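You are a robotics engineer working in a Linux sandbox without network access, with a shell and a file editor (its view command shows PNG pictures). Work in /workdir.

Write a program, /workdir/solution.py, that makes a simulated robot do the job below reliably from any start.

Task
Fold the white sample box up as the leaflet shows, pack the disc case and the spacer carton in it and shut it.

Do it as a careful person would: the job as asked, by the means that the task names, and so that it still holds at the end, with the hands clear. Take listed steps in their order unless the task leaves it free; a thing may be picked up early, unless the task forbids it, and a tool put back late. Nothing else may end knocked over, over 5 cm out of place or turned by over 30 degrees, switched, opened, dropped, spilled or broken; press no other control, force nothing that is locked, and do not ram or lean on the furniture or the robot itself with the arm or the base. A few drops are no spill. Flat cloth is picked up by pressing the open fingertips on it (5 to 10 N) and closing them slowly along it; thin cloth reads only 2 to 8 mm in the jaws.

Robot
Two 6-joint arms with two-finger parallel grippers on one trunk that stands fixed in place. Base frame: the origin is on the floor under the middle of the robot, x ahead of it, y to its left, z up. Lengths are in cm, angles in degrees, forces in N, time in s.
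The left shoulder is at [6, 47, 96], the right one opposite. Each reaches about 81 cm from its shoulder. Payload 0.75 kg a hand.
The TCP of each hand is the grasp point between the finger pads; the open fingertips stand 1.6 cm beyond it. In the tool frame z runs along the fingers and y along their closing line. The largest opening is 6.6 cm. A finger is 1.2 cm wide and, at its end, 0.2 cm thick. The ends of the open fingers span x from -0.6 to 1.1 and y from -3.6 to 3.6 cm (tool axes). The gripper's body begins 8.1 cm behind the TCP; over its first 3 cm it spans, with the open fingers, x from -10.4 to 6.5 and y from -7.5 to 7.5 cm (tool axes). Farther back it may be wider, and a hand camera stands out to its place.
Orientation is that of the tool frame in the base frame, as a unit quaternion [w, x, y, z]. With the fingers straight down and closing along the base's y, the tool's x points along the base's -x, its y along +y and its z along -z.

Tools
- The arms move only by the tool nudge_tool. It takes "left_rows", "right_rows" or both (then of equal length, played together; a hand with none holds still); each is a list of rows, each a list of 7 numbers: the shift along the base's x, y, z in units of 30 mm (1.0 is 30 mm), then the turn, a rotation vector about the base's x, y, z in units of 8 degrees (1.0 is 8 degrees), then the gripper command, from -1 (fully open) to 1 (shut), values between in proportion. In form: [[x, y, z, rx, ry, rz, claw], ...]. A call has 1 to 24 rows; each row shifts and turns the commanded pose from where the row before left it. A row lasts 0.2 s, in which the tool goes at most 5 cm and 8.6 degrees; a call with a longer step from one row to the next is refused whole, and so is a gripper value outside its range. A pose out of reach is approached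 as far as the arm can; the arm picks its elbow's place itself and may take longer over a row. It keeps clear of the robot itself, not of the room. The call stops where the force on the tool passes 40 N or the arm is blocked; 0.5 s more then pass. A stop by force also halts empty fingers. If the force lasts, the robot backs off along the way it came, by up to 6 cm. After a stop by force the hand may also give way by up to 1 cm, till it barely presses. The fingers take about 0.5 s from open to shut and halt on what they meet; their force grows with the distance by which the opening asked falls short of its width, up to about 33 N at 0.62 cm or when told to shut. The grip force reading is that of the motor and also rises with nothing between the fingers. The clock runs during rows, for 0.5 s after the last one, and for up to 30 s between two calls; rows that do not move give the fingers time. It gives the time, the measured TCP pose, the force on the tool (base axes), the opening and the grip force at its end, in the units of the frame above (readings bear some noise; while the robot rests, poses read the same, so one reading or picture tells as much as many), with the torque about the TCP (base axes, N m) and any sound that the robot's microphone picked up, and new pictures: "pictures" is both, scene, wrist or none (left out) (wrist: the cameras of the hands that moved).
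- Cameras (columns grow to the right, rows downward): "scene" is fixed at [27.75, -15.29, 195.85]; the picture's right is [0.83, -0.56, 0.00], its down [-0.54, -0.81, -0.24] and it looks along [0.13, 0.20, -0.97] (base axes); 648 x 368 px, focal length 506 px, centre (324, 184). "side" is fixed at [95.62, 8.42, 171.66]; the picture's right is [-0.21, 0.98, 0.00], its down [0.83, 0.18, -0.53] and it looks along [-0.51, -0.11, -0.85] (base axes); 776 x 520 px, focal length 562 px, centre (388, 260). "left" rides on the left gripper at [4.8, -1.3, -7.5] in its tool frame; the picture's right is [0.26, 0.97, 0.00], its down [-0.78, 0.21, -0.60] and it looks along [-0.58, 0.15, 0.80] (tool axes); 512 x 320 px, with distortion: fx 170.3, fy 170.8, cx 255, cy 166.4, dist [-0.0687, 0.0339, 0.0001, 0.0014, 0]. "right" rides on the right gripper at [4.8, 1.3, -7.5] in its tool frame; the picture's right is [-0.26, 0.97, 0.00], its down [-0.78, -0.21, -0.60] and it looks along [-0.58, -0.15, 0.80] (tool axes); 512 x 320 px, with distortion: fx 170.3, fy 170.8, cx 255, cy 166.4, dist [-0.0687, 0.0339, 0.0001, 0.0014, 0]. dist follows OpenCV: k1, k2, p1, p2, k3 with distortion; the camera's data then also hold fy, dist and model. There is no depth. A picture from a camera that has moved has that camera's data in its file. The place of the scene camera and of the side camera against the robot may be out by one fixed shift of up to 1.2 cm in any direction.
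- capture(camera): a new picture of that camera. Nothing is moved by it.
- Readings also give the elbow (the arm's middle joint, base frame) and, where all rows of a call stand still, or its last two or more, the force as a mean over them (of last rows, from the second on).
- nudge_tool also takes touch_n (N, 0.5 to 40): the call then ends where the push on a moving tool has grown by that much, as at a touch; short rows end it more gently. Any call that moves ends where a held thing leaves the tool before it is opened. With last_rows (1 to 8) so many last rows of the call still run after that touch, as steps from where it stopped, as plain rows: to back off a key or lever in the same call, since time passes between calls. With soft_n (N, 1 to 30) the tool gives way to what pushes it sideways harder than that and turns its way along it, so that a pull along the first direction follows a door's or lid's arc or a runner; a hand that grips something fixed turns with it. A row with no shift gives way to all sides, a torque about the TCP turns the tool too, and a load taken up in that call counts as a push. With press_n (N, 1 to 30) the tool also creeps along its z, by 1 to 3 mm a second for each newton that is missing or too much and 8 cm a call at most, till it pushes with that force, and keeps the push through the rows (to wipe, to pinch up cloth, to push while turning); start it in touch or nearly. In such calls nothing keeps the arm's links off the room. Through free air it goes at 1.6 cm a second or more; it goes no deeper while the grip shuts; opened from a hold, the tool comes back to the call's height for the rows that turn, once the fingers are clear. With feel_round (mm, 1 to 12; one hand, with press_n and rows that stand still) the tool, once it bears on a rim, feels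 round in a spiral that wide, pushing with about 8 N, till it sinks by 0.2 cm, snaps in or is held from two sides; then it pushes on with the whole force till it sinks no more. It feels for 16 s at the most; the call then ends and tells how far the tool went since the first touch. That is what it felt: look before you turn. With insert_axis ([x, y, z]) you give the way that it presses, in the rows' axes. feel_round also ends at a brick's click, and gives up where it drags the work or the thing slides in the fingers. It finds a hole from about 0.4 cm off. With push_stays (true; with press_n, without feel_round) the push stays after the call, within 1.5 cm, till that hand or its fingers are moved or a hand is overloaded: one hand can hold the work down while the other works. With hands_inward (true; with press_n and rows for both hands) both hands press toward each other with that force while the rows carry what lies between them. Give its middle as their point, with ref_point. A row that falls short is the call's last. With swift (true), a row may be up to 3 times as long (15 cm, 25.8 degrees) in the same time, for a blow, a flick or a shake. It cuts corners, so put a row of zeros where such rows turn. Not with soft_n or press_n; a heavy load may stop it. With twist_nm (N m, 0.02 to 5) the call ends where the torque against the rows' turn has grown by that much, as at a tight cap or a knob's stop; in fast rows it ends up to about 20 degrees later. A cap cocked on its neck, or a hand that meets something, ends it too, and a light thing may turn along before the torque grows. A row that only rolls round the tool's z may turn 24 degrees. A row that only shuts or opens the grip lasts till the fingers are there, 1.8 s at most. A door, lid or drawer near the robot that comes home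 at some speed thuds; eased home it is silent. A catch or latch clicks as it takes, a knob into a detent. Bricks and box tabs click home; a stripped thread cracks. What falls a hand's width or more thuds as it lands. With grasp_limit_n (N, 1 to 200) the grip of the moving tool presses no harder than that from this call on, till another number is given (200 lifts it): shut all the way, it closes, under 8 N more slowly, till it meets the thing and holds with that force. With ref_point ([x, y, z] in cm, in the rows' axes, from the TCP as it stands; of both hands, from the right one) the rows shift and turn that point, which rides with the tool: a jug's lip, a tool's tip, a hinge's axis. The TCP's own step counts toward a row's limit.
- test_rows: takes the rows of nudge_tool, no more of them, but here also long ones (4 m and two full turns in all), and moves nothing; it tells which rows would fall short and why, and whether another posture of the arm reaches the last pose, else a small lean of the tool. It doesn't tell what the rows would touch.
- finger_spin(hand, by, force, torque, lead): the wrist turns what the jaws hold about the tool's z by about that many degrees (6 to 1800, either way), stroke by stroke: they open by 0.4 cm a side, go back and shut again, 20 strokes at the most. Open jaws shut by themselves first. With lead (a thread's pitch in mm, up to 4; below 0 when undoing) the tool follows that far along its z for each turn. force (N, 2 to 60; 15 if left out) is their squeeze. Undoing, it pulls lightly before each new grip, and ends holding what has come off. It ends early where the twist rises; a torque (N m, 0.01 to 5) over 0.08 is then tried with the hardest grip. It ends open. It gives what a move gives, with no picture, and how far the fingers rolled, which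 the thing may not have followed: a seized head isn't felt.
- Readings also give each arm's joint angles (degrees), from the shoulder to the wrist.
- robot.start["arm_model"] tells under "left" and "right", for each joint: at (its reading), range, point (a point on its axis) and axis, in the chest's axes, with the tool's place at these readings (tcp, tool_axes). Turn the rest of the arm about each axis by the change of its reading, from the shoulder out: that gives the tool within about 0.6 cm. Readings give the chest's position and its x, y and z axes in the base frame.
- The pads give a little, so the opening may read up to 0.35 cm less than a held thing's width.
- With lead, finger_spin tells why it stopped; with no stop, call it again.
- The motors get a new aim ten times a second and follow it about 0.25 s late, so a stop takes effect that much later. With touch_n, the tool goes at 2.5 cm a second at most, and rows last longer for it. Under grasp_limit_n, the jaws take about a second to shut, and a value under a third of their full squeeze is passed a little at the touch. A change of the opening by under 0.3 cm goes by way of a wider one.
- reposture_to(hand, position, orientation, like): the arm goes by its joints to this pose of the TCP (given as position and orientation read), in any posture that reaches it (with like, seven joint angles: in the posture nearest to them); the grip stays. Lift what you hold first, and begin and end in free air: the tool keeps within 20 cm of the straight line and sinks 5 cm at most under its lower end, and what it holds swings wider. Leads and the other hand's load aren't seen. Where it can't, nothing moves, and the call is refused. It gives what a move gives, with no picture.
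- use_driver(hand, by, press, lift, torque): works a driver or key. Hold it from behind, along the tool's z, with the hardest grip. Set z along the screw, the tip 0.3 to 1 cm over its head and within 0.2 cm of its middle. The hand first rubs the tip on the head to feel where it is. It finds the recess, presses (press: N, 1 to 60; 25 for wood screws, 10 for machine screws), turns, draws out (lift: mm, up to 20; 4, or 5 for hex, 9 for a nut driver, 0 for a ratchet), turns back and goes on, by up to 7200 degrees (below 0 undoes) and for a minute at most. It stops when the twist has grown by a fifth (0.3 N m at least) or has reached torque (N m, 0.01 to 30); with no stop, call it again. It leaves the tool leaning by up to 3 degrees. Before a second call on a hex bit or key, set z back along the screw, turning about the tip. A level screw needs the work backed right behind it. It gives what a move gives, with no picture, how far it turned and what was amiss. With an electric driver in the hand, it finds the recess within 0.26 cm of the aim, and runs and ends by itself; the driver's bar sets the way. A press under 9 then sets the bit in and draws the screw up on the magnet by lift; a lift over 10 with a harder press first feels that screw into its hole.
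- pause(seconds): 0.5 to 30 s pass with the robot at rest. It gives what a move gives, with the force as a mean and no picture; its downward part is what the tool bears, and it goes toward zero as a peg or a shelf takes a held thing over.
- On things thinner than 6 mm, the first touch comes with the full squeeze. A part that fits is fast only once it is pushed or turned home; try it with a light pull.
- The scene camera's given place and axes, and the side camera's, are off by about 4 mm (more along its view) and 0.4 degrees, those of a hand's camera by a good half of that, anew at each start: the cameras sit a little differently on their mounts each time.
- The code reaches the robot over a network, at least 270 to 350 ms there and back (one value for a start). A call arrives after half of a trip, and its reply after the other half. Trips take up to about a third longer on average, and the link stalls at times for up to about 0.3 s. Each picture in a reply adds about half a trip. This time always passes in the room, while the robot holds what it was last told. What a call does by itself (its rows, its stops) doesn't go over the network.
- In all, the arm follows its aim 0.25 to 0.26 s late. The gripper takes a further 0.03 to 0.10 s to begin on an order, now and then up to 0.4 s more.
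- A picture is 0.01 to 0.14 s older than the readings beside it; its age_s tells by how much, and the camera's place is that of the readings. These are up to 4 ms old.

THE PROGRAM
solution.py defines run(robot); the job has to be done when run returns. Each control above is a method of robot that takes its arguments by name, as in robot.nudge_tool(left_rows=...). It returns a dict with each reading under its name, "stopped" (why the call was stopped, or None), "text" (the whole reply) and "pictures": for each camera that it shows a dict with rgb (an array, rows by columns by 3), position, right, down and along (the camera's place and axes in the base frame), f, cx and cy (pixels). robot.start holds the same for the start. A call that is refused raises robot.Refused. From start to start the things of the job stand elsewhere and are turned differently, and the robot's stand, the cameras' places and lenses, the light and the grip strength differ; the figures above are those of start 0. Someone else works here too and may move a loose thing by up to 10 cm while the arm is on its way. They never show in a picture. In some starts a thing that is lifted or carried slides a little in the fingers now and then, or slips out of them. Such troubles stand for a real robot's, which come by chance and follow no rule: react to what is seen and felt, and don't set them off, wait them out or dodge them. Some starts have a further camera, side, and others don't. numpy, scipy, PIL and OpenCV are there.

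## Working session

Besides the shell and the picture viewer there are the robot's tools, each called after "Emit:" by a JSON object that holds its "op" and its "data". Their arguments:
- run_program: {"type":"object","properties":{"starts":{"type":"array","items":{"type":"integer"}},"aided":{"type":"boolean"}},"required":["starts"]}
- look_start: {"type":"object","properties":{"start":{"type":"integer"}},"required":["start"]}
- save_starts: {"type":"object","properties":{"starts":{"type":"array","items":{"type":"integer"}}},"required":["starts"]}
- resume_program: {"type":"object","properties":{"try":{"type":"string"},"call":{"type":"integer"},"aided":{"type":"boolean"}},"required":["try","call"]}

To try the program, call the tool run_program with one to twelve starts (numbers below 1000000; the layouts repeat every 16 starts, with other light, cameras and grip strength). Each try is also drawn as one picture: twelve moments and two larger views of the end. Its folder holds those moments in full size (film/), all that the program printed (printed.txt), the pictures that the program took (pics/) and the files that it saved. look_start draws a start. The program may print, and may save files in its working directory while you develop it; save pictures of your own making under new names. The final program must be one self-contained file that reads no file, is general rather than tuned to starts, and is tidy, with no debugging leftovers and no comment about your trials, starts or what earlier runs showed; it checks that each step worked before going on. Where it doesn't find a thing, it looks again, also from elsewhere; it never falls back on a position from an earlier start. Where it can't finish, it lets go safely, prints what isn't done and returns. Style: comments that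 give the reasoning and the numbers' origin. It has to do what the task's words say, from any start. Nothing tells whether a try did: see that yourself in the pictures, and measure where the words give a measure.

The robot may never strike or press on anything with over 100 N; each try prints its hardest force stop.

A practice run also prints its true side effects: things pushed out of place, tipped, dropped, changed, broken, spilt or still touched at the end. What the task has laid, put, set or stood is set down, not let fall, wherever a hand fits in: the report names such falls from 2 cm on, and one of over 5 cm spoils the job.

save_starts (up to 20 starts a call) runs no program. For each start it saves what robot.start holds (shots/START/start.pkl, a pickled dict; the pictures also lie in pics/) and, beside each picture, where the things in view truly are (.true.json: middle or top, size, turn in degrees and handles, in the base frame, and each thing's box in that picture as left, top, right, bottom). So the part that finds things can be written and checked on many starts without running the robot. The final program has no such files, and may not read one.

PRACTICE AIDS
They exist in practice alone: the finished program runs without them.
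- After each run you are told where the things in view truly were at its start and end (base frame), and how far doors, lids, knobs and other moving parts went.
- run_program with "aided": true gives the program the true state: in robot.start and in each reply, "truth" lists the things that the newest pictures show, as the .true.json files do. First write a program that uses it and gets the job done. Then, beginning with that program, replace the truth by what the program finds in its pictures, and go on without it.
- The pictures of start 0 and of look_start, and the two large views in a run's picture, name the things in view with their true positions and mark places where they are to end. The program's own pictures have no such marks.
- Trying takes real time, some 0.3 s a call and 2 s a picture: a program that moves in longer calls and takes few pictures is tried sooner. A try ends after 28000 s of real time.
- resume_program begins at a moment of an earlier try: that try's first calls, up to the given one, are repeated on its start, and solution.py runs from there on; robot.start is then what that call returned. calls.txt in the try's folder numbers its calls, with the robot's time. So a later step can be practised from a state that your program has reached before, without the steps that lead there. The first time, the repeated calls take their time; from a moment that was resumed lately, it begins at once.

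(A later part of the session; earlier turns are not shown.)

Emit:
{"op": "resume_program", "data": {"try": "runs/066_start145", "call": 88, "aided": true}}

```text
start 145: the program ran to its end; ended at 543 s after 142 calls; force stops 0; side effects: none; picture: runs/070_start145/film.png
truly, at the start (base frame, cm): white sample box middle [37.0, 10.0, 74.1], turned 51.0 degrees; disc case middle [58.3, -10.4, 75.1], turned 51.0 degrees; white sample box inside top [36.9, 10.1, 74.3], turned 51.0 degrees; spacer carton middle [68.9, -15.9, 75.1], turned 115.0 degrees; white sample box right back ear middle [35.2, 26.5, 74.1], turned to 0.0 degrees (shut 90.0, open 0.0); white sample box right side middle [44.3, 19.2, 74.1], turned to 0.0 degrees (shut 90.0, open 0.0); white sample box back wall middle [27.9, 17.4, 74.1], turned to -0.0 degrees (shut 90.0, open 0.0); leaflet middle [58.6, 31.6, 87.3], turned -43.0 degrees; white sample box right lid wing middle [25.6, 32.9, 74.1], turned to 0.0 degrees (shut 90.0, open 0.0); white sample box lid middle [19.1, 24.4, 74.1], turned to 0.0 degrees (shut 90.0, open 0.0); white sample box right front ear middle [53.5, 11.8, 74.1], turned to -0.0 degrees (shut 90.0, open 0.0); white sample box left back ear middle [20.6, 8.2, 74.1], turned to 0.0 degrees (shut 90.0, open 0.0); white sample box front wall middle [46.1, 2.7, 74.1], turned to -0.0 degrees (shut 90.0, open 0.0); white sample box left side middle [29.7, 0.9, 74.1], turned to 0.0 degrees (shut 90.0, open 0.0); white sample box wall top middle [48.4, 0.9, 74.1], turned to -0.0 degrees (shut 90.0, open 0.0); white sample box left lid wing middle [12.2, 16.3, 74.1], turned to 0.0 degrees (shut 90.0, open 0.0)
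truly, at the end (base frame, cm): white sample box middle [36.9, 10.5, 74.1], turned 51.0 degrees; disc case middle [61.2, -31.8, 75.1], turned 0.0 degrees; white sample box inside top [36.8, 10.6, 74.3], turned 51.0 degrees; spacer carton middle [68.9, -15.9, 75.1], turned 115.0 degrees; white sample box left side middle [29.5, 1.4, 74.2], turned to 0.1 degrees (shut 90.0, open 0.0); white sample box left front ear middle [38.6, -6.0, 74.2], turned to 0.1 degrees (shut 90.0, open 0.0); white sample box left back ear middle [20.5, 8.8, 74.2], turned to 0.1 degrees (shut 90.0, open 0.0); white sample box front wall middle [46.0, 3.1, 74.2], turned to 0.0 degrees (shut 90.0, open 0.0); white sample box wall top middle [48.2, 1.2, 74.2], turned to -0.0 degrees (shut 90.0, open 0.0); white sample box back wall middle [27.8, 17.9, 74.2], turned to 0.0 degrees (shut 90.0, open 0.0); white sample box inner wall middle [50.4, -0.6, 74.2], turned to -0.0 degrees (shut 90.0, open 0.0); white sample box right side middle [44.3, 19.6, 74.1], turned to -0.0 degrees (shut 90.0, open 0.0); white sample box right front ear middle [53.4, 12.1, 74.2], turned to 0.0 degrees (shut 90.0, open 0.0); white sample box left lid wing middle [12.1, 16.9, 74.2], turned to 0.0 degrees (shut 90.0, open 0.0); white sample box right back ear middle [35.3, 26.9, 74.2], turned to 0.0 degrees (shut 90.0, open 0.0); white sample box lid middle [19.2, 25.0, 74.2], turned to -0.0 degrees (shut 90.0, open 0.0)
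truly, parts that move: white sample box right back ear turns from 90 (shut) to 0 (open) degrees: 0 at the start, 0 to 0 on the way, 0 at the end; white sample box right side turns from 90 (shut) to 0 (open) degrees: 0 at the start, 0 to 0 on the way, -0 at the end; white sample box back wall turns from 90 (shut) to 0 (open) degrees: -0 at the start, -0 to 0.1 on the way, 0 at the end; white sample box right lid wing turns from 90 (shut) to 0 (open) degrees: 0 at the start, 0 to 0 on the way, 0 at the end; white sample box lid turns from 90 (shut) to 0 (open) degrees: 0 at the start, -0.1 to 0 on the way, -0 at the end; white sample box right front ear turns from 90 (shut) to 0 (open) degrees: -0 at the start, -0 to -0 on the way, 0 at the end; white sample box left back ear turns from 90 (shut) to 0 (open) degrees: 0 at the start, 0 to 0.1 on the way, 0.1 at the end; white sample box front wall turns from 90 (shut) to 0 (open) degrees: -0 at the start, -0 to 0.1 on the way, 0 at the end
(-1.75, 0, -1) {'grip': -4} HELD t0 -2.8 flap 7.2 (t 3.5) g7 Fout 2 Fax -5 Fz 19 Max -56 Mout -3 Mz 2 dyaw 0.1 rest 0.5 [0.1 0.1]
(-1.75, 0, -1) {'grip': -4} HELD t0 -2.8 flap 8.7 (t 5.0) g7 Fout 2 Fax -3 Fz 23 Max -79 Mout -19 Mz 8 dyaw 0.1 rest 0.2 [0. 0.]
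(-1.75, 0, -1) {'grip': -4, 'wait': 20} HELD t0 -2.8 flap 8.5 (t 5.0) g7 Fout 1 Fax -2 Fz 20 Max -63 Mout -2 Mz 11 dyaw 0.1 rest 0.3 [-0.1  0.1]
(-1.75, 0, -1) {'grip': -4} HELD t0 -2.8 flap 10.0 (t 6.5) g7 Fout 1 Fax -1 Fz 22 Max -70 Mout -6 Mz 10 dyaw 0.1 rest 0.0 [0. 0.]
(-1.75, 0, -1) {'grip': -4, 'wait': 20} HELD t0 -2.8 flap 9.8 (t 6.5) g7 Fout 1 Fax -1 Fz 20 Max -62 Mout 4 Mz 10 dyaw 0.1 rest 0.0 [0.1 0.1]
(-1.75, 0, -1) {'grip': -4} slip t0 -3.2 flap 7.2 (t 4.5) g7 Fout 1 Fax -2 Fz 21 Max -74 Mout -6 Mz 5 dyaw 0.4 rest 0.4 [0.1 0.1]
(-1.75, 0, -1) {'grip': -4} slip t0 -3.2 flap 11.0 (t 7.5) g7 Fout 2 Fax -4 Fz 21 Max -72 Mout -5 Mz 14 dyaw 0.5 rest 0.1 [0. 0.]
     [ -3.2  -2.2  -0.5   0.    6.1   5.5   0.6  -2.9  20.8 -59.2 -16.1  -3. ]
     [ -0.7  -0.   -0.5   2.6   6.1   7.6  -0.1  -1.7  20.9 -62.9 -17.9  -4. ]
     [  3.    3.   -0.4   6.4   6.    7.5   2.6  -4.1  20.6 -68.9 -21.5   9. ]
     [  4.6   4.5  -0.4   8.1   6.    7.6   1.5  -2.   21.4 -63.2  -6.5  12. ]
     [  6.    5.7  -0.3   9.4   6.    7.4   0.8  -1.2  22.3 -82.  -10.3  14. ]
     [  7.6   7.   -0.1  10.8   6.    7.1   3.1  -3.3  23.4 -90.3 -22.3  14. ]
     [  9.    8.1   0.5   0.1   4.6   0.1  -0.8   1.3  20.4 -37.9   5.2  -1. ]
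(-1.75, 0, -1) {'grip': -4} slip t0 -3.2 flap 10.8 (t 7.5) g7 Fout 2 Fax -2 Fz 23 Max -86 Mout -16 Mz 14 dyaw 0.6 rest 0.1 [0.1 0.1]
```

```bash
cd /workdir; wc -l src/*.py; cat src/i_fold.py
```

```text
    63 src/a_base.py
   176 src/b_arm.py
   129 src/c_box.py
   374 src/d_vision.py
   116 src/e_rig.py
   176 src/f_plan.py
   286 src/g_ways.py
   330 src/h_find.py
   414 src/i_fold.py
   262 src/j_pack.py
   109 src/k_job.py
  2435 total

# ---------------------------------------------------------------- folding

PRESS = 24.0     # a planted fingertip holds about half of this sideways


def peak_for(rest):
    """A crease springs back to five eighths of the angle that it was bent to, less 4 degrees. Its
    friction also keeps it at any angle up to 15 degrees short of that."""
    return (rest + 4) / 0.625


class Folder(Finder):
    """The steps that fold the blank."""

    def __init__(self, robot):
        super().__init__(robot)
        self.roles = make_roles()
        self.todo = list(self.roles)
        self.set = {}       # the angles to which flaps have sprung back

    def choose(self, step):
        """Hands and settings for a step. If none will do, the box is moved to where some will."""
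        for _ in range(4):
            plan = self.plan(self.roles[step]) or not self.handles() and self.plan(self.roles[step], least=-0.7)
            if plan:
                self.park(*(hand for hand in HANDS if hand not in dict(plan)))
                return plan
            self.relocate([step] + [other for other in self.todo if other != step and other in self.roles])
        raise Failed("no hand reaches the %s" % step)

    def handles(self):
        return [flap for flap in SIDES + LID_FLAPS if self.tracker.angles()[flap] > 45]

    def find_place(self, steps, pinch):
        """The nearest place to which the box can be drawn and where most of the next steps can be
        done: the boxes on the way there, the hand and the settings of its pinch."""
        B, c = self.tracker.box()
        outline = marks(fold(self.tracker.angles()))[0][::3]
        footing = np.array([(x, y, 0) for x in (-4, 4) for y in (0, 12)])

        def room(box):
            return min(self.clearance(outline @ box[0].T + box[1], 0) - 2, -self.table.distance(footing @ box[0].T + box[1]).max())

        moves = [(x, y, yaw) for x in range(-24, 25, 2) for y in range(-30, 31, 2) for yaw in range(-63, 64, 7)]
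        least, best, most = min(0, room((B, c)) - 0.01), None, 0
        for x, y, yaw in sorted(moves, key=lambda m: np.hypot(np.hypot(m[0], m[1]), 0.3 * m[2])):
            end = rot(EZ, yaw) @ B, c + vec(x, y, 0)
            if not (26 < end[1][0] < 56 and abs(end[1][1]) < 25) or room(end) < 0:
                continue
            if not all(self.plan(self.roles[step], end, 1.0) for step in steps[most::-1]):
                continue
            way = [(rot(EZ, s * yaw) @ B, c + s * vec(x, y, 0)) for s in np.linspace(0, 1, 8)]
            if min(map(room, way)) < least:
                continue
            pinches = []
            for hand in HANDS:
                costs = np.full((len(way), len(pinch.cost)), np.inf)
                for row, box in zip(costs, way):
                    index, cost, _ = self.options(hand, pinch, box, 0, ())
                    row[index] = cost
                pinches.append((costs.max(0).min(), hand, costs.max(0).argmin()))
            cost, hand, index = min(pinches)
            if cost < np.inf:
                best, most = (way, hand, pinch.settings[index]), most + 1
                while most < len(steps) and self.plan(self.roles[steps[most]], end, 1.0):
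                    most += 1
                if most == len(steps):
                    break
        self.found = most
        return best

    def relocate(self, steps):
        """Draws the box over the table by one of its upright flaps."""
        place = self.handles() and self.find_place(steps, pinch_role(self.handles(), self.tracker.angles()))
        if not place:
            raise Failed("the box cannot be brought to where a hand reaches the %s" % steps[0])
        way, hand, settings = place
        self.park(HANDS[hand == "left"])
        p, R = self.pinch(hand, settings)
        self.move(hand, *((c + B @ (p + 0.1 * EZ), B @ R) for B, c in way), step=1)
        self.settle(hand, within=0.3)
        self.note("drawn", hand, self.found)
        self.tracker.put(*way[-1])
        self.unpinch(hand, settings)
        self.measure(hand, {settings[0]: (self.tracker.angles()[settings[0]], 3)}, 1.5)

    def pinch(self, hand, settings):
        angles = self.tracker.angles()
        self.approach(hand, *pinch_pose(settings, angles, 5), 3.5)
        self.go(hand, pinch_pose(settings, angles), (None, None, 0), (), (), (), grasp_limit_n=25)
        if not 0.05 < self.arms[hand].gap < 0.6:
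            raise Stopped("the fingers missed the %s" % settings[0])
        return pinch_pose(settings, angles)

    def unpinch(self, hand, settings):
        """Leaves a flap as far folded as it will stay; its friction keeps it where it is left."""
        flap, angles = settings[0], self.tracker.angles()
        if self.set.get(flap, 0) > 75:
            angles[flap] = 89 if flap in SIDES else self.set[flap]
            self.go(hand, (*pinch_pose(settings, angles), None, 0 * EZ), (), step=0.3)
            self.tracker.expect(flap, angles[flap], 2)
        self.go(hand, (*pinch_pose(settings, angles), 3.5), (), pinch_pose(settings, angles, 5))

    def approach(self, hand, p, R, opening):
        """Takes a hand to a pose in free air by the box, and corrects it by its own camera."""
        if np.linalg.norm(self.local(hand)[0] - p) > 3 or np.trace(self.local(hand)[1].T @ R) < 2.8:
            self.travel(hand, *self.world(p, R)[:2], opening)
        self.go(hand, (p, R, opening))
        self.sight(hand, p, R)

    def sight(self, hand, p, R):
        for _ in range(3):
            self.settle(hand, *self.world(p, R)[:2])
            self.watch(hand)
            if np.linalg.norm(self.local(hand)[0] - p) < 0.35:
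                break

    def measure(self, hand, guesses, slid=0.5):
        """Finds the box again, and the angles of hinges given as name: (guess, spread)."""
        self.tracker.disturb(slid, 3 * slid)
        for hinge, (guess, spread) in guesses.items():
            self.tracker.expect(hinge, guess, spread)
        if slid > 0.6:
            self.look("scene")
        self.look(hand, guesses)

    def bent(self, flap):
        angles = self.tracker.angles()
        return angles[flap] + (angles["top"] if flap == "inner" else 0)

    def plant(self, hand, p, R, force):
        """Sets the fingertips down lightly, and only then presses: near its shoulder an arm is so
        stiff that 3 mm make 15 N. Returns how much higher than expected they have come to stand."""
        self.go(hand, (p, R), (None, None, None, -7 * EZ), step=0.4)
        higher = np.clip(self.local(hand)[0][2] - p[2], -0.6, 0.6)
        self.go(hand, (p + higher * EZ, R, None, -force * EZ), ())
        self.note("planted %.2f" % higher, hand, force)
        return higher

    def level(self, hand, flap, pose, tilt):
        """Rolls the pressed hand until the outer fingertip only just bears on the table. The
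        torque about the TCP tells how the load is shared. Returns the tilt that was found."""
        arm, axis = self.arms[hand], self.tracker.box()[0] @ cross(PANELS[flap][2], EZ)
        below = False       # whether the outer tip has been felt to bear
        for _ in range(14):
            outer = 0.5 + 100 * axis @ self.reply[hand + "_moment"] / (PRESS * arm.gap)
            below |= outer > 0.3
            if below and outer < 0.3 or tilt < -7:
                break
            self.note("level %.2f" % outer, hand, tilt)
            tilt += (0.5 if outer > 0.75 else 0.25) if below else -0.7
            self.go(hand, pose(tilt), ())
        return tilt

    def stroke(self, hand, flap, settings, grip):
        """Plants one fingertip inside the hinge, nips the flap's edge with the other one and rolls
        the hand over the planted tip."""
        arm, (depth, _, inset), angle = self.arms[hand], edge_of(flap), self.bent(flap)
        flat = angle < 6
        inset += 0.85 * (flap == "inner" and not flat)      # now on the front wall, so that both hinges bend
        span = inset + depth * np.cos(np.radians(angle))
        tilt, wide = np.interp(angle, (6, 6.1, 10, 18), (-3, -0.5, 0, 3)), min(OPEN, span + 0.6 + angle / 30)
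        grip, higher = np.interp(angle, (6, 25), (grip, 7)), 0.0

        def pose(tilt, gap=wide, lift=0.0):
            return straddle(flap, settings, inset, tilt, gap, lift + higher)[:2]

        self.approach(hand, *pose(tilt, wide, 1.5 + depth * np.sin(np.radians(angle))), wide)
        self.sight(hand, *pose(tilt, wide, 0.8))
        higher = self.plant(hand, *pose(tilt), np.interp(angle, (6, 25), (PRESS, 17)))
        if flat:
            tilt = self.level(hand, flap, pose, tilt)
        self.go(hand, (None, None, span - 1.5), pose(tilt, (span + wide) / 2), pose(tilt, span), (), (), (),
                grasp_limit_n=5 if flat else grip)
        self.note("shut", hand, span)
        if flat:
            peak, tilt = self.pry(hand, pose, tilt, span, grip)
        else:
            tilt = self.roll_up(hand, pose, tilt)
            peak = tilt + np.degrees(np.arccos(np.clip((arm.gap - inset * np.cos(np.radians(tilt))) / depth, 0, 1))) - 8
        # The flap is let go while the box is still held down, lest its spring push the box away.
        arm.opening = arm.gap
        self.go(hand, (*pose(tilt, arm.gap), None, -9 * EZ), (*pose(tilt, OPEN), OPEN), (None, None, None, 0 * EZ), pose(tilt, OPEN, 1), step=0.4)
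        self.go(hand, pose(0, OPEN, 5.5))
        rest = max(angle, 0.625 * peak - 9 * (1 + 0.5 * (flap == "inner")))
        self.measure(hand, {flap: (rest, 8 if flat else 12)}, 1.0 if peak > 90 else 0.4)

    def pry(self, hand, pose, tilt, span, grip):
        """On a flat flap only friction carries the edge. It is scarcest at 14 to 17 degrees, where
        the crease begins to yield, so the hand goes slowly there; what little set a slipped stroke
        leaves lets the next one get the fingertip under the edge. Returns the angle to which the
        flap has come, and the hand's tilt."""
        gap, peak = min(span, self.arms[hand].gap + 0.1), 0
        if gap > span - 0.7:
            self.go(hand, pose(tilt + 1, gap), pose(tilt + 2.5, gap))
            for tilts in (tilt + np.r_[2.5, 2.5, 4, 6, 8, np.arange(10, 18, 0.7)], (19, 22, 25, 28), (31, 34, 37, 40)):
                self.go(hand, *(pose(t, gap * (1 - 0.05 * (t / 33) ** 2)) for t in tilts), grasp_limit_n=grip)
                self.note("tilt", hand, tilts[-1])
                tilt = tilts[-1]
                if self.reply[hand + "_grip_force"] < 3:
                    break
                peak = 1.2 * tilt
        return peak, tilt

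    def roll_up(self, hand, pose, tilt):
        """The edge of a flap that stands ajar slides up the finger once it meets it steeply enough.
        So the jaws shut on as long as they can, and the hand rolls on whenever they stall."""
        arm = self.arms[hand]
        while tilt < 38:
            gap = arm.gap
            if gap < arm.opening + 0.5 and arm.opening > 1.6:
                end = max(1.2, arm.opening - 1.2)
                self.go(hand, *((*pose(tilt, g), g) for g in ((gap + end) / 2, end)), (), ())
            else:
                tilts = np.linspace(tilt, 40 if gap < 1.8 else min(40, tilt + 9), 12 if gap < 1.8 else 5)[1:]
                self.go(hand, *(pose(t, gap) for t in tilts))
                tilt = tilts[-1]
            self.note("roll", hand, tilt)
        return tilt

    def overbend(self, hand, flap, settings, peak, seconds=8):
        """Plants one fingertip as far inside the hinge as the jaws allow, and with the other one
        presses the standing flap down toward it. The lever is two thirds of that inset, which
        keeps the hand's tilt under 42 degrees."""
        depth, angle, (_, hinge, out, _) = edge_of(flap)[0], self.bent(flap), PANELS[flap]
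        double = flap == "inner"        # its two hinges act like one between them, above the board
        shift, rise, higher = 0.35 * double, 0.35 * double, 0.0
        M, t = fold(self.tracker.angles())[flap]
        overhang = (M @ (hinge + depth * out - CARD / 2 * EZ) + t - hinge) @ out
        inset = min(5.0 if double else 5.6, OPEN - 0.55 - overhang - shift)       # the outer finger passes the edge by 0.55 cm
        lever, inward = 0.67 * inset - CARD / 2 - rise, -out
        if inset < depth - 0.3:         # the flap's edge would meet the planted finger
            peak = min(peak, 157)

        def pose(tilt, gap, lift=0.0):
            return straddle(flap, settings, inset + shift, tilt, gap, lift + higher)

        self.approach(hand, *pose(3, OPEN, 6.2))
        self.go(hand, pose(3, OPEN, 0.7))
        higher = self.plant(hand, *pose(3, OPEN)[:2], 18)
        way = []
        for theta in np.radians(np.arange(peak, angle, -6)[::-1]):
            side = CARD / 2 + rise
            x, z = inset + lever * np.cos(theta) + side * np.sin(theta), rise + lever * np.sin(theta) - side * np.cos(theta) - CARD / 2
            help_ = 2 * np.sin(theta) * np.clip((np.degrees(theta) - angle) / 40, 0, 1)
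            way.append((*pose(np.degrees(np.arctan2(z, x)), np.hypot(x, z)), help_ * inward - 18 * EZ))
        self.go(hand, *way, (), step=1, grasp_limit_n=200)
        self.note("over", hand, peak)
        self.call("pause", seconds=seconds)
        self.note("held", hand, peak)
        self.go(hand, *((*point[:3], -10 * EZ) for point in way[::-2]), (None, None, None, 0 * EZ), step=1)
        self.go(hand, pose(20, 6.2, 1), pose(3, OPEN, 3), pose(3, OPEN, 6.2), (pose(3, OPEN, 6.5)[0] + 3 * inward,))
        # A side that is laid right over swings its ears outward, as they meet the blank.
        ears = {ear: (np.interp(peak, (140, 165), (0, -35)), 10) for ear in EARS if PANELS[ear][0] == flap}
        self.measure(hand, {flap: (max(angle, 0.625 * peak - 9 * (1 + double)), 6), **ears}, 1.0)

    def crease(self, flap, goal, within=4):
        """Bends a flap that lies flat until it stays at the angle goal."""
        extra = 0
        for attempt in range(20):
            angle = self.set[flap] = self.bent(flap)
            if angle > goal - within:
                return
            (hand, settings), = self.choose(flap)
            try:
                if angle < 50:
                    self.stroke(hand, flap, settings, (12, 11, 13, 10)[attempt % 4])
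                else:
                    self.overbend(hand, flap, settings, min(178, peak_for(goal) + 8 + 12 * (flap == "inner") + extra))
                    extra += min(4, goal - self.bent(flap))
            except Stopped:
                self.withdraw(hand, OPEN)
                self.go(hand, straddle(flap, settings, 1, 0, OPEN, 6.2))
                self.measure(hand, {flap: (angle + 10, 15)}, 1.5)
            if self.bent(flap) < angle + 2:     # the fingertip holds at some places and postures, and not at others
                role = self.roles[flap][0]
                role.cost += [0.6 * (along == settings[0]) + 0.2 * (flip == settings[2]) for along, _, flip in role.settings]
        raise Failed("the %s would not stay folded" % flap)

    def hold(self, hand, p, R, gap):
        """Presses the blank to the table with both fingertips."""
        self.approach(hand, p + HOVER * EZ, R, gap)
        self.go(hand, (p + 0.7 * EZ,))
        self.go(hand, (p,), (None, None, None, -14 * EZ), step=0.4)

    def let_go(self, hand):
        self.go(hand, (None, None, None, 0 * EZ), (self.local(hand)[0] + HOVER * EZ,))

    def push(self, hand, poses, limit=6.0):
        """Follows poses against a resistance. The arm gives way by up to a centimetre for 3 N, so
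        the force that it is missing is added as it goes, up to limit."""
        arm = self.arms[hand]
        for pose in poses:
            J = arm.fk(arm.q)[2][:3]
            miss = (arm.target()[0] - arm.pose()[0]) * [1, 1, 0]
            load = arm.load + 0.7 * np.linalg.solve(J / STIFFNESS @ J.T, miss)
            self.move(hand, (*self.world(*pose)[:3], load * min(1, limit / (np.linalg.norm(load) + 1e-9))), step=1)
            self.note("push", hand, np.linalg.norm(arm.load))

    def fold_ear(self, ear, goal=89):
        """One hand pinches the side and presses it down while the other one pushes the ear round."""
        (hand, R), (holder, settings) = self.choose(ear)
        side, peak = PANELS[ear][0], peak_for(goal) + 6
        held = HELD if "front" in self.todo else 90     # the locked front wall keeps the sides upright
        if self.in_way(hand, holder, pinch_pose(settings, self.tracker.angles())):
            self.park(hand)
        self.pinch(holder, settings)
        self.go(holder, pinch_pose(settings, {side: held}), (None, None, None, -12 * EZ), step=0.3)
        self.tracker.expect(side, held, 3)
        for _ in range(3):
            angle = self.tracker.angles()[ear]
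            angle = -62 if angle < 20 else angle - 25
            self.approach(hand, *ear_pose(ear, R, held, angle, 3.5))
            self.go(hand, *(ear_pose(ear, R, held, a) for a in np.arange(angle, 135, 12)))
            self.push(hand, [ear_pose(ear, R, held, peak)] * 3, 3)
            self.go(hand, *((*ear_pose(ear, R, held, a), 0 * EZ) for a in np.arange(peak, 62, -15)), ear_pose(ear, R, held, 65, 4))
            self.measure(hand, {ear: (goal, 7), side: (held, 3)}, 0.2)
            if self.tracker.angles()[ear] > goal - 7:
                break
            peak = min(165, peak + goal - self.tracker.angles()[ear])
        else:
            raise Failed("the %s would not stay folded" % ear)
        self.unpinch(holder, settings)

    def in_way(self, hand, holder, spot):
        arm = self.arms[holder]
        q = arm.ik(*self.world(*spot)[:2])[0] - arm.error
        return between(self.arms[hand].balls(self.arms[hand].q), arm.balls(q)) < 9

    def brace(self, step):
        """Chooses both hands for a step and has the second one hold the floor down."""
        (hand, settings), (holder, spot), *rest = self.choose(step)
        if not self.arms[holder].load.any() or np.linalg.norm(self.local(holder)[0] - spot[0]) > 1 or np.trace(self.local(holder)[1].T @ spot[1]) < 2.9:
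            for each in HANDS:
                if self.arms[each].load.any():
                    self.let_go(each)
            if self.in_way(hand, holder, spot):
                self.park(hand)
            self.hold(holder, *spot)
        return hand, settings, *rest

    def raise_front(self):
        """Lifts the front wall by the inner wall, so that it stays ajar and a fingertip gets under it."""
        hand, settings = self.brace("raise")
        angle = self.tracker.angles()["front"]
        self.approach(hand, *front_pinch(settings, angle, 4.5)[:2], 4)
        self.go(hand, (*front_pinch(settings, angle)[:2], 4), (None, None, 0), (), (), (), grasp_limit_n=20)
        self.note("pinched", hand, 0)
        self.go(hand, *(front_pinch(settings, a) for a in np.linspace(angle, 42, 8)), step=0.5)
        self.note("raised", hand, 50)
        self.call("pause", seconds=4)
        self.go(hand, *(front_pinch(settings, a) for a in (34, 26, 18)), (None, None, 4), (), (*front_pinch(settings, 18, 4.5)[:2], OPEN))
        self.measure(hand, {"front": (20, 5), "inner": (self.tracker.angles()["inner"] - 5, 5)}, 0.2)

    def see_front(self):
        """The front wall may lie flat, stand ajar, have sprung back, be wedged between the sides, or be locked."""
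        rolled = self.tracker.angles()["top"], self.tracker.angles()["inner"]
        self.see_from_afar(FRONT, [(angle, *rolled) for angle in (0, 18, 35)] + [(52, 30, 88), (88, 30, 88), (90, 90, 90)])

    def redo(self, steps, reason):
        self.todo[:0] = steps
        raise Stopped(reason)

    def lock_front(self):
        """Raises the front wall with the outer finger, then rolls the inner wall over the ears
        with the inner finger and squeezes its tabs into the slots."""
        angle, clicks = self.tracker.angles()["front"], self.clicks
        if angle > 80 and self.bent("inner") > 165 and clicks:     # it had locked before something stopped the step
            return
        if angle < 9:
            self.redo(["raise"], "the front wall has not stayed ajar")
        hand, settings, (helper, (top, R)) = self.brace("front")
        u, z = spoke(5.9, angle)
        self.approach(hand, *front_pose(settings, u + 1.2, z + HOVER, 32, OPEN))
        self.go(hand, front_pose(settings, u + 1.2, max(z - 0.8, 0.5), 32, OPEN))
        self.settle(hand)
        self.note("beside", hand, 0)
        self.go(hand, *(front_lift(settings, a) for a in np.arange(angle - 5, 70, 6)), step=0.7, grasp_limit_n=25)
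        self.note("lift", hand, 70)
        self.push(hand, [front_lift(settings, a) for a in (76, 82, 84, 84)], 4)
        self.push(hand, [front_roll(settings, a) for a in (70, 85, 100, 110, 120, 130, 140, 150, 160, 170, 180)], 4)
        self.go(hand, (None, None, 0), (), (), ())
        self.note("squeezed", hand, 0)
        for hinge, angle in (("front", 90), ("top", 55), ("inner", 124)):
            self.tracker.expect(hinge, angle, 1)
        self.let_go(helper)
        self.approach(helper, top + 3.5 * EZ, R, 0)
        self.go(helper, (top + 0.8 * EZ,))
        self.go(helper, (top,))
        # The inner wall only slides down while the jaws ease off. A light press brings its tabs
        # to the floor, the squeeze then draws them over the slots, and a hard press snaps them in.
        for press in (27, 30, 32):
            self.go(helper, (None, None, None, -15 * EZ), (), step=0.3)
            self.go(hand, (None, None, 1.02), (), (), (None, None, 1.35), ())
            self.note("open", hand, 1.35)
            self.arms[hand].goal = self.arms[hand].q.copy()
            self.go(hand, (front_roll(settings, 180)[0], None, 1.35), (None, None, 0), (), (), (), grasp_limit_n=200)
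            self.note("squeezed", hand, 0)
            self.go(helper, (None, None, None, -press * EZ), ())
            self.note("pressed", helper, press)
            self.go(hand, (None, None, 1.02), (), (), (None, None, 1.35), ())
            self.note("open", hand, 1.35)
            if self.clicks > clicks:
                break
        self.go(hand, (None, None, 0), (), (), (), (None, None, 1.02), (), (), (None, None, 1.35), ())     # for the second tab
        self.let_go(helper)
        p, R, _ = front_roll(settings, 180)
        self.go(hand, (p, R, None, 0 * EZ), (p, R, 2.6), (), (p + 6 * EZ,), (None, None, OPEN))
        if self.clicks == clicks:
            raise Stopped("the front wall's tabs have not clicked home")
        for hinge in FRONT + SIDES + EARS[2:]:
            self.tracker.expect(hinge, 90, 0.7)
        self.measure(hand, {}, 0.6)
```

```bash
cd /workdir; cat dev/trial.py; cat src/e_rig.py; cat src/b_arm.py
```

```text
def aim_for(self,q,load):
    sag,friction=self.slack(q); push=self.fk(q)[2].T@np.r_[load,self.__dict__.get('twist',np.zeros(3))]/STIFFNESS
    return self.fk(q+sag+friction*self.heading+push+(self.trim*self.sides(self.heading)).sum(0))[:2]
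Arm.aim_for=aim_for
def trial(g,hand,flap,settings,grip=12,press=24,dt=0,yaw=0,lat=0,al=0,mz=0,comp=0,mflap=0,top=15,inset=None,dtilt=1.5,verbose=0,wait=0):
    arm=g.arms[hand]; depth,_,ins=edge_of(flap); kw={k:v for k,v in dict(grip=grip-12,press=press-24,dt=dt,yaw=yaw,lat=lat,al=al,mz=mz,comp=comp,mflap=mflap,inset=inset,wait=wait).items() if v}
    inset=inset or ins; span=inset+depth; wide=min(OPEN,span+.6); higher=0.; out=PANELS[flap][2]; axis=cross(out,EZ)
    def pose(tilt,gap=wide,lift=0.):
        p,R,_=straddle(flap,settings,inset,tilt,gap,lift+higher); return p,rot(R[:,2],yaw)@R
    g.quiet=1; g.note=lambda *a:None
    g.approach(hand,*pose(-3,wide,1.5),wide); g.sight(hand,*pose(-3,wide,.8)); b0=vec(*g.robot.T['box']['centre'])
    higher=g.plant(hand,*pose(-3),press); tilt=g.level(hand,flap,pose,-3)+dt; B=g.tracker.box()[0]
    g.go(hand,(None,None,span-1.5),pose(tilt,(span+wide)/2),pose(tilt,span),(),(),(),grasp_limit_n=5)
    L=[]
    def log(t):
        p,R=g.local(hand); y=R[:,1]*settings[2]; F=arm.force@B; M=np.array(g.reply[hand+'_moment'])@B*100
        L.append((t,np.degrees(np.arcsin(y[2])),np.degrees(np.arcsin(y@axis)),g.robot.angles()[flap],arm.gap,g.reply[hand+'_grip_force'],F@out,F@axis,F[2],M@axis,M@out,M[2]))
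        if verbose: print('    ',np.round(L[-1],1))
    log(tilt); gap=min(span,arm.gap+.1); t=tilt+2.5; load=-press*EZ+lat*out+al*axis
    def twist(t): arm.twist=B@(comp*cross(-gap/2*out,-press*EZ)+mz*EZ+mflap*axis*min(1,(t+3)/13))
    g.go(hand,pose(tilt+1,gap)); twist(t); g.go(hand,pose(t,gap),(None,None,None,load),(),(),grasp_limit_n=grip); log(t)
    while L[-1][3]<top and L[-1][5]>3 and t<20:
        d=dtilt*(2.5 if t<0 else 1); t+=d; twist(t); g.go(hand,pose(t-d/2,gap),pose(t,gap)); log(t)
    held=L[-1][5]>3
    if held and wait: g.call('pause',seconds=wait); log(t)
    t1=t if held else 1
    arm.opening=arm.gap; arm.twist=np.zeros(3)
    g.go(hand,(*pose(t1,arm.gap),None,-9*EZ),(*pose(t1,OPEN),OPEN),(None,None,None,0*EZ),pose(t1,OPEN,1),step=.4); g.go(hand,pose(0,OPEN,3))
    l=np.mean(L[-2:] if held else L[-3:-1],0); m=max(x[3] for x in L)
    print(settings,kw,'HELD' if held else 'slip','t0 %.1f flap %.1f (t %.1f) g%.0f Fout %.0f Fax %.0f Fz %.0f Max %.0f Mout %.0f Mz %.0f dyaw %.1f rest %.1f'%(tilt,m,L[-1 if held else -2][0],*l[5:],L[-1][2]-L[-2][2],g.robot.angles()[flap]),((vec(*g.robot.T['box']['centre'])-b0)@B)[:2].round(1))
    g.tracker.expect(flap,g.robot.angles()[flap],.5); g.tracker.disturb(.2,.6)
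def run(robot):
    g=None
    try:
        g=setup(robot,Job); main(g)
    except Exception:
        import traceback; print(traceback.format_exc()[-400:])
    finally: flush(200)

# ---------------------------------------------------------------- moving

class Rig:
    """Both arms, the cameras and the tracker."""

    def __init__(self, robot):
        self.robot = robot
        self.arms = {hand: Arm(hand, robot.start) for hand in HANDS}
        self.tracker = Tracker(self.arms)
        self.reply = robot.start
        self.clicks = 0

    def call(self, control, **arguments):
        self.reply = reply = getattr(self.robot, control)(**arguments)
        self.clicks += sum(line.count("click") for line in reply["text"].splitlines() if line.startswith("heard"))
        for hand, arm in self.arms.items():
            arm.read(reply)
            self.tracker.age(hand)

    def resend(self, hand):
        """Gives a hand its aim anew. Rows are relative, and a stop puts the aims of both hands
        back to where the hands then are, which is known only to about a centimetre."""
        arm = self.arms[hand]
        p, R = arm.aim[:2]
        x, y, z, w = Rotation.from_matrix(R).as_quat().tolist()
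        try:
            self.call("reposture_to", hand=hand, position=(p - R @ TIP).tolist(), orientation=[w, x, y, z],
                      like=np.insert(np.degrees(arm.q), 2, 0).tolist())
            arm.knows = "aim" if not self.reply["stopped"] else "nothing"
        except self.robot.Refused:      # too near the other arm; rows can still lead away from there
            if arm.knows == "nothing":
                arm.aim, arm.knows = arm.fk(arm.q)[:2], "roughly"

    def aims(self, hand, way, step=2.0):
        """Aims along waypoints (place, axes, opening, load); None keeps a value as it is."""
        arm, aims = self.arms[hand], []
        for point in way:
            now = (*arm.target(), arm.opening, arm.load)
            p, R, opening, load = (b if a is None else a for a, b in zip([*point] + [None] * 4, now))
            spin = rotvec(R @ now[1].T)
            n = int(max(np.linalg.norm(p - now[0]) / step, np.degrees(np.linalg.norm(spin)) / min(7, 3.5 * step))) + 1
            for s in np.arange(1, n + 1) / n:
                q, _, spare = arm.ik(now[0] + s * (p - now[0]), turn(s * spin) @ now[1])
                q = arm.goal + (q - arm.error - arm.goal + np.pi) % (2 * np.pi) - np.pi
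                if spare < 0:
                    raise Stopped("a pose is out of the %s arm's reach" % hand)
                aims.append(arm.lead_to(q, now[2] + s * (opening - now[2]), now[3] + s * (load - now[3])))
        return aims + arm.lead_to_rest()

    def play(self, hand, aims, **options):
        """Sends aims as rows. Fingers that fold a flap touch and leave it as if they had lost a
        held thing; that stop is passed over unless the hand is carrying something."""
        arm = self.arms[hand]
        while aims:
            for each in HANDS:
                if self.arms[each].knows != "aim":
                    self.resend(each)
            legs = [rows_between(*pair) for pair in zip([arm.aim] + aims, aims[:24])]
            ends = np.cumsum([len(leg) for leg in legs])
            n = np.searchsorted(ends, 24, "right")
            self.call("nudge_tool", **{hand + "_rows": sum(legs[:n], [])}, **options)
            stop = self.reply["stopped"]
            if stop:
                for each in HANDS:
                    self.arms[each].knows = "nothing"
                if len(arm.held) or "left the tool" not in stop:
                    arm.stay()
                    raise Stopped(stop)
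                row = re.search(r"row (\d+)", stop)
                n = np.clip(np.searchsorted(ends, int(row[1]) if row else 24) + 1, 1, n)
            if "out of reach" in self.reply["text"]:
                arm.knows = "nothing"
            arm.aim, aims = aims[n - 1], aims[n:]
            if len(arm.held) and not arm.grips():
                arm.stay()
                raise Stopped("the %s hand has lost what it held" % hand)

    def move(self, hand, *way, step=2.0, **options):
        self.play(hand, self.aims(hand, way, step), **options)

    def withdraw(self, hand, opening=None):
        """Opens a hand a little and takes it out of the work from wherever it has stopped. The
        lower fingertip stays in its place meanwhile, as it may stand on something."""
        arm = self.arms[hand]
        (p, R), arm.opening = arm.pose(), arm.gap
        opening = min(OPEN, arm.gap + 1) if opening is None else opening
        p = p + 0.3 * EZ + R[:, 1] * np.clip(4 * R[2, 1], -1, 1) * (opening - arm.gap) / 2
        self.move(hand, (p, R, opening, 0 * EZ), (), (p + 2 * EZ - 2 * R[:, 2],), (p + 5.5 * EZ - 2 * R[:, 2],), step=1.2)

    def settle(self, hand, p=None, R=None, within=0.13):
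        """Brings a hand in free air to rest at its target."""
        arm = self.arms[hand]
        p0, R0 = arm.target()
        p, R = p0 if p is None else p, R0 if R is None else R
        if np.linalg.norm(p - p0) > 0.02 or np.linalg.norm(R - R0) > 0.002:
            self.move(hand, (p, R))
        for _ in range(3):
            if np.linalg.norm(arm.pose()[0] - p) < within:
                break
            arm.learn()
            arm.goal = arm.q.copy()
            self.move(hand, (p, R))

    def picture(self, camera):
        view = View(camera, self.robot.capture(camera=camera)["pictures"][camera])
        self.tracker.hide(view)
        return view

    def look(self, camera, guesses=None):
        view = self.picture(camera)
        if camera in HANDS and self.arms[camera].gap > OPEN - 0.05 and not self.arms[camera].load.any():
            self.tracker.find_fingers(view)
        self.tracker.scan(view, guesses or {})
        return view


# ---------------------------------------------------------------- the arms

JOINTS = [0, 1, 3, 4, 5, 6]     # the third of the seven readings belongs to no joint
TIP = vec(0.37, 0, 1.6)         # midway between the fingertips, from the TCP; x as the pictures show it
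OPEN = 6.6
# Joint stiffness in N cm per radian, measured as motor torque over (aim - reading).
STIFFNESS = vec(8600, 26500, 22700, 2000, 10000, 1000)


# The gripper as balls: centre (tool axes, from the point between the fingertips) and radius.
BODY = np.array([(0, 4.9, -12, 2.8), (0, -4.9, -12, 2.8), (0, 0, -12.5, 3.2), (-8.3, 0, -12.9, 3.2),
                 (-4, 0, -14, 3), (4.4, 0, -9.8, 2.3), (0, 0, -17, 3.5), (0, 0, -22, 4)])
FINGERS = np.array([(0, s * 0.6 * r, z, r) for s in (1, -1) for z, r in ((-0.7, 0.6), (-3, 1.2), (-6.5, 1.9))])
RADII = np.r_[FINGERS[:, 3], BODY[:, 3], [3.8] * 6, 4.5]      # the last seven: forearm and elbow
IS_BODY = slice(len(FINGERS), len(FINGERS) + len(BODY))
DOWN = frame(-EZ, EY)


def hand_balls(p, R, gap):
    """Centres of the balls of fingers and gripper, for one pose or an array of them."""
    apart = np.r_[np.sign(FINGERS[:, 1]), np.zeros(len(BODY))][:, None] * EY / 2
    local = np.vstack([FINGERS, BODY])[:, :3] + apart * np.asarray(gap)[..., None, None]
    return p[..., None, :] + local @ np.swapaxes(R, -1, -2)


def arm_balls(hand, elbow):
    wrist = hand[..., -1:, :]
    return np.concatenate([hand, wrist + (elbow[..., None, :] - wrist) * np.arange(1, 8)[:, None] / 7], -2)


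class Arm:
    """Kinematics of one arm, and the aim that its motors were last given.

    A pose is that of the point midway between the fingertips. With all readings at zero the arm
    points straight up, and its joints turn about z, y, y, z, y, z.
    """

    def __init__(self, name, start):
        model = start["arm_model"][name]
        home, axes, points = (np.array(model[k], float)[JOINTS] for k in ("at", "axis", "point"))
        self.name = name
        self.sense = np.sign(axes[0, 2])            # the left arm is the mirror image of the right
        self.shoulder = points[1] + start["chest position"]
        self.upper = (points[2] - points[1]) @ rot(EZ, self.sense * home[0]) @ rot(EY, home[1]) * [1, 0, 1]
        self.forearm = np.linalg.norm(points[4] - points[2])
        self.hand = TIP + EZ * np.linalg.norm(model["tcp"] - points[4])
        self.limits = np.radians(model["range"])[JOINTS]
        self.error = np.zeros(6)     # true joint angles minus read ones, as the cameras tell
        self.trim = np.zeros((2, 6))  # what the feed-forward has missed, going down and going up
        self.heading = np.zeros(6)   # per joint, -1..1: the side on which friction is being met
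        self.came = np.zeros(6)      # the heading with which the last move ended
        self.opening = OPEN          # as asked
        self.held = np.zeros((0, 3))  # points on what it carries, in the tool's axes
        self.load = np.zeros(3)      # force that the hand is asked to exert
        self.read(start)
        self.knows = "nothing"       # of the aim that the motors have: "aim", "roughly" or "nothing"
        self.stay()

    def stay(self):
        """Makes the arm's present readings its goal."""
        self.goal, self.load, self.heading = self.q.copy(), np.zeros(3), np.zeros(6)
        self.aim = self.aim_for(self.goal, self.load)

    def links(self, q):
        """Pose, and the direction of and a point on each joint's axis, for one posture or many."""
        up = self.sense * EZ
        R, p = np.eye(3), self.shoulder
        axes, points = np.empty((2, *q.shape, 3))
        for i, (axis, link) in enumerate(((up, 0 * EZ), (EY, self.upper), (EY, EZ * self.forearm), (up, 0 * EZ),
                                          (EY, 0 * EZ), (up, self.hand))):
            axes[..., i, :], points[..., i, :] = R @ axis, p
            K, angle = cross(np.eye(3), axis), q[..., i, None, None]
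            R = R @ (np.eye(3) + np.sin(angle) * K + (1 - np.cos(angle)) * (K @ K))
            p = p + R @ link
        return p, R, axes, points

    def fk(self, q):
        p, R, axes, points = self.links(q)
        return p, R, np.vstack([cross(axes, p - points).T, axes.T])

    def ik(self, p, R):
        """Joint angles for one pose or an array of them, elbow up and wrist pitched forward.

        Also the elbow's place, and by how much the arm could reach farther (below 0: too far).
        """
        x, y, z = np.moveaxis(p - R @ self.hand - self.shoulder, -1, 0)
        out, upper, slant = np.hypot(x, y), np.linalg.norm(self.upper), np.arctan2(self.upper[0], self.upper[2])
        cosine = np.clip((out ** 2 + z ** 2 - upper ** 2 - self.forearm ** 2) / (2 * upper * self.forearm), -1, 1)
        waist, bend = np.arctan2(y, x), np.arccos(cosine)
        lift = np.arctan2(out, z) - np.arctan2(self.forearm * np.sin(bend), upper + self.forearm * cosine)

        def heading(pitch):
            return np.stack([np.cos(waist) * np.sin(pitch), np.sin(waist) * np.sin(pitch), np.cos(pitch)], -1)

        ahead, under = heading(lift + bend), heading(lift + bend + np.pi / 2)
        M = np.stack([under, cross(ahead, under), ahead], -2) @ R
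        roll, spin = np.arctan2(M[..., 1, 2], M[..., 0, 2]), np.arctan2(M[..., 2, 1], -M[..., 2, 0])
        q = np.stack([waist * self.sense, lift - slant, bend + slant, roll * self.sense,
                      np.arccos(np.clip(M[..., 2, 2], -1, 1)), spin * self.sense], -1)
        return q, self.shoulder + upper * heading(lift), upper + self.forearm - np.hypot(out, z)

    def read(self, reply):
        """The joint readings are rounded to 0.1 degree (1 mm); the pose readings are finer."""
        w, x, y, z = reply[self.name + "_orientation"]
        R = Rotation.from_quat([x, y, z, w]).as_matrix()
        p = np.array(reply[self.name + "_position"]) + R @ TIP
        q = np.radians(reply[self.name + "_joint angles"])[JOINTS]
        p1, R1, J = self.fk(q)
        weight = vec(1, 1, 1, 10, 10, 10)
        J = J * weight[:, None]
        self.q = q + np.linalg.solve(J.T @ J + np.eye(6), J.T @ (np.r_[p - p1, rotvec(R @ R1.T)] * weight))
        self.gap = reply[self.name + "_opening"]
        self.force = np.array(reply[self.name + "_force"], float)

    def grips(self):
        return self.gap > self.opening + 0.3

    def pose(self):
        """Where the fingertips truly are, as far as is known."""
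        return self.fk(self.q + self.error)[:2]

    def target(self):
        return self.fk(self.goal + self.error)[:2]

    def balls(self, q):
        p, R, _, points = self.links(q + self.error)
        return arm_balls(hand_balls(p, R, self.gap), points[..., 2, :])

    def slack(self, q):
        """Sag and friction of each joint, as the angle by which the aim has to lead.

        Fitted to free moves; the shoulder's share grows with the lever of the hand's weight.
        """
        p, R, axes, points = self.links(q)
        lever = cross(axes[1], p - 13.6 * R[:, 2] - points[1])[2] / 50
        sag = vec(0, 0.47 + 1.73 * lever, -0.35, 0, 0, 0)
        friction = vec(0.12, 0.17 + 0.76 * abs(lever), 0.5, 0.25, 0.3, 0.25)
        return np.radians(sag), np.radians(friction)

    @staticmethod
    def sides(heading):
        return np.array([1 - heading, 1 + heading]) / 2

    def aim_for(self, q, load):
        sag, friction = self.slack(q)
        push = self.fk(q)[2][:3].T @ load / STIFFNESS
        return self.fk(q + sag + friction * self.heading + push + (self.trim * self.sides(self.heading)).sum(0))[:2]

    def learn(self):
        """After a move in free air: adjusts the feed-forward by what the arm has missed."""
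        miss = self.goal - self.q
        self.trim = np.clip(self.trim + 0.7 * miss * self.sides(self.came) * np.abs(self.came), -0.02, 0.02)

    def lead_to(self, q, opening, load):
        """The aim (place, axes, opening) that brings the arm to rest at the readings q."""
        self.heading = np.clip(self.heading + (q - self.goal) / np.radians(0.08), -1, 1)
        self.goal, self.opening, self.load = q, opening, load
        return (*self.aim_for(q, load), opening)

    def lead_to_rest(self):
        """A joint whose aim stays at the edge of its friction creeps on by 1 mm a second. So
        the aim waits one row for the arm to arrive and then returns to the middle."""
        wait = self.lead_to(self.goal, self.opening, self.load)
        self.came, self.heading = self.heading, np.zeros(6)
        return [wait, self.lead_to(self.goal, self.opening, self.load)]


def rows_between(before, aim):
    """The rows (mostly one) that lead from one aim to the next."""
    (p0, R0), (p1, R1, opening) = before[:2], aim
    shift = (p1 - R1 @ TIP) - (p0 - R0 @ TIP)
    spin = np.degrees(rotvec(R1 @ R0.T))
    n = int(max(np.linalg.norm(shift) / 4.9, np.linalg.norm(spin) / 8.5)) + 1
    claw = float(np.clip(1 - 2 * opening / OPEN, -1, 1))
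    return [[*map(float, shift / 3 / n), *map(float, spin / 8 / n), claw]] * n
```

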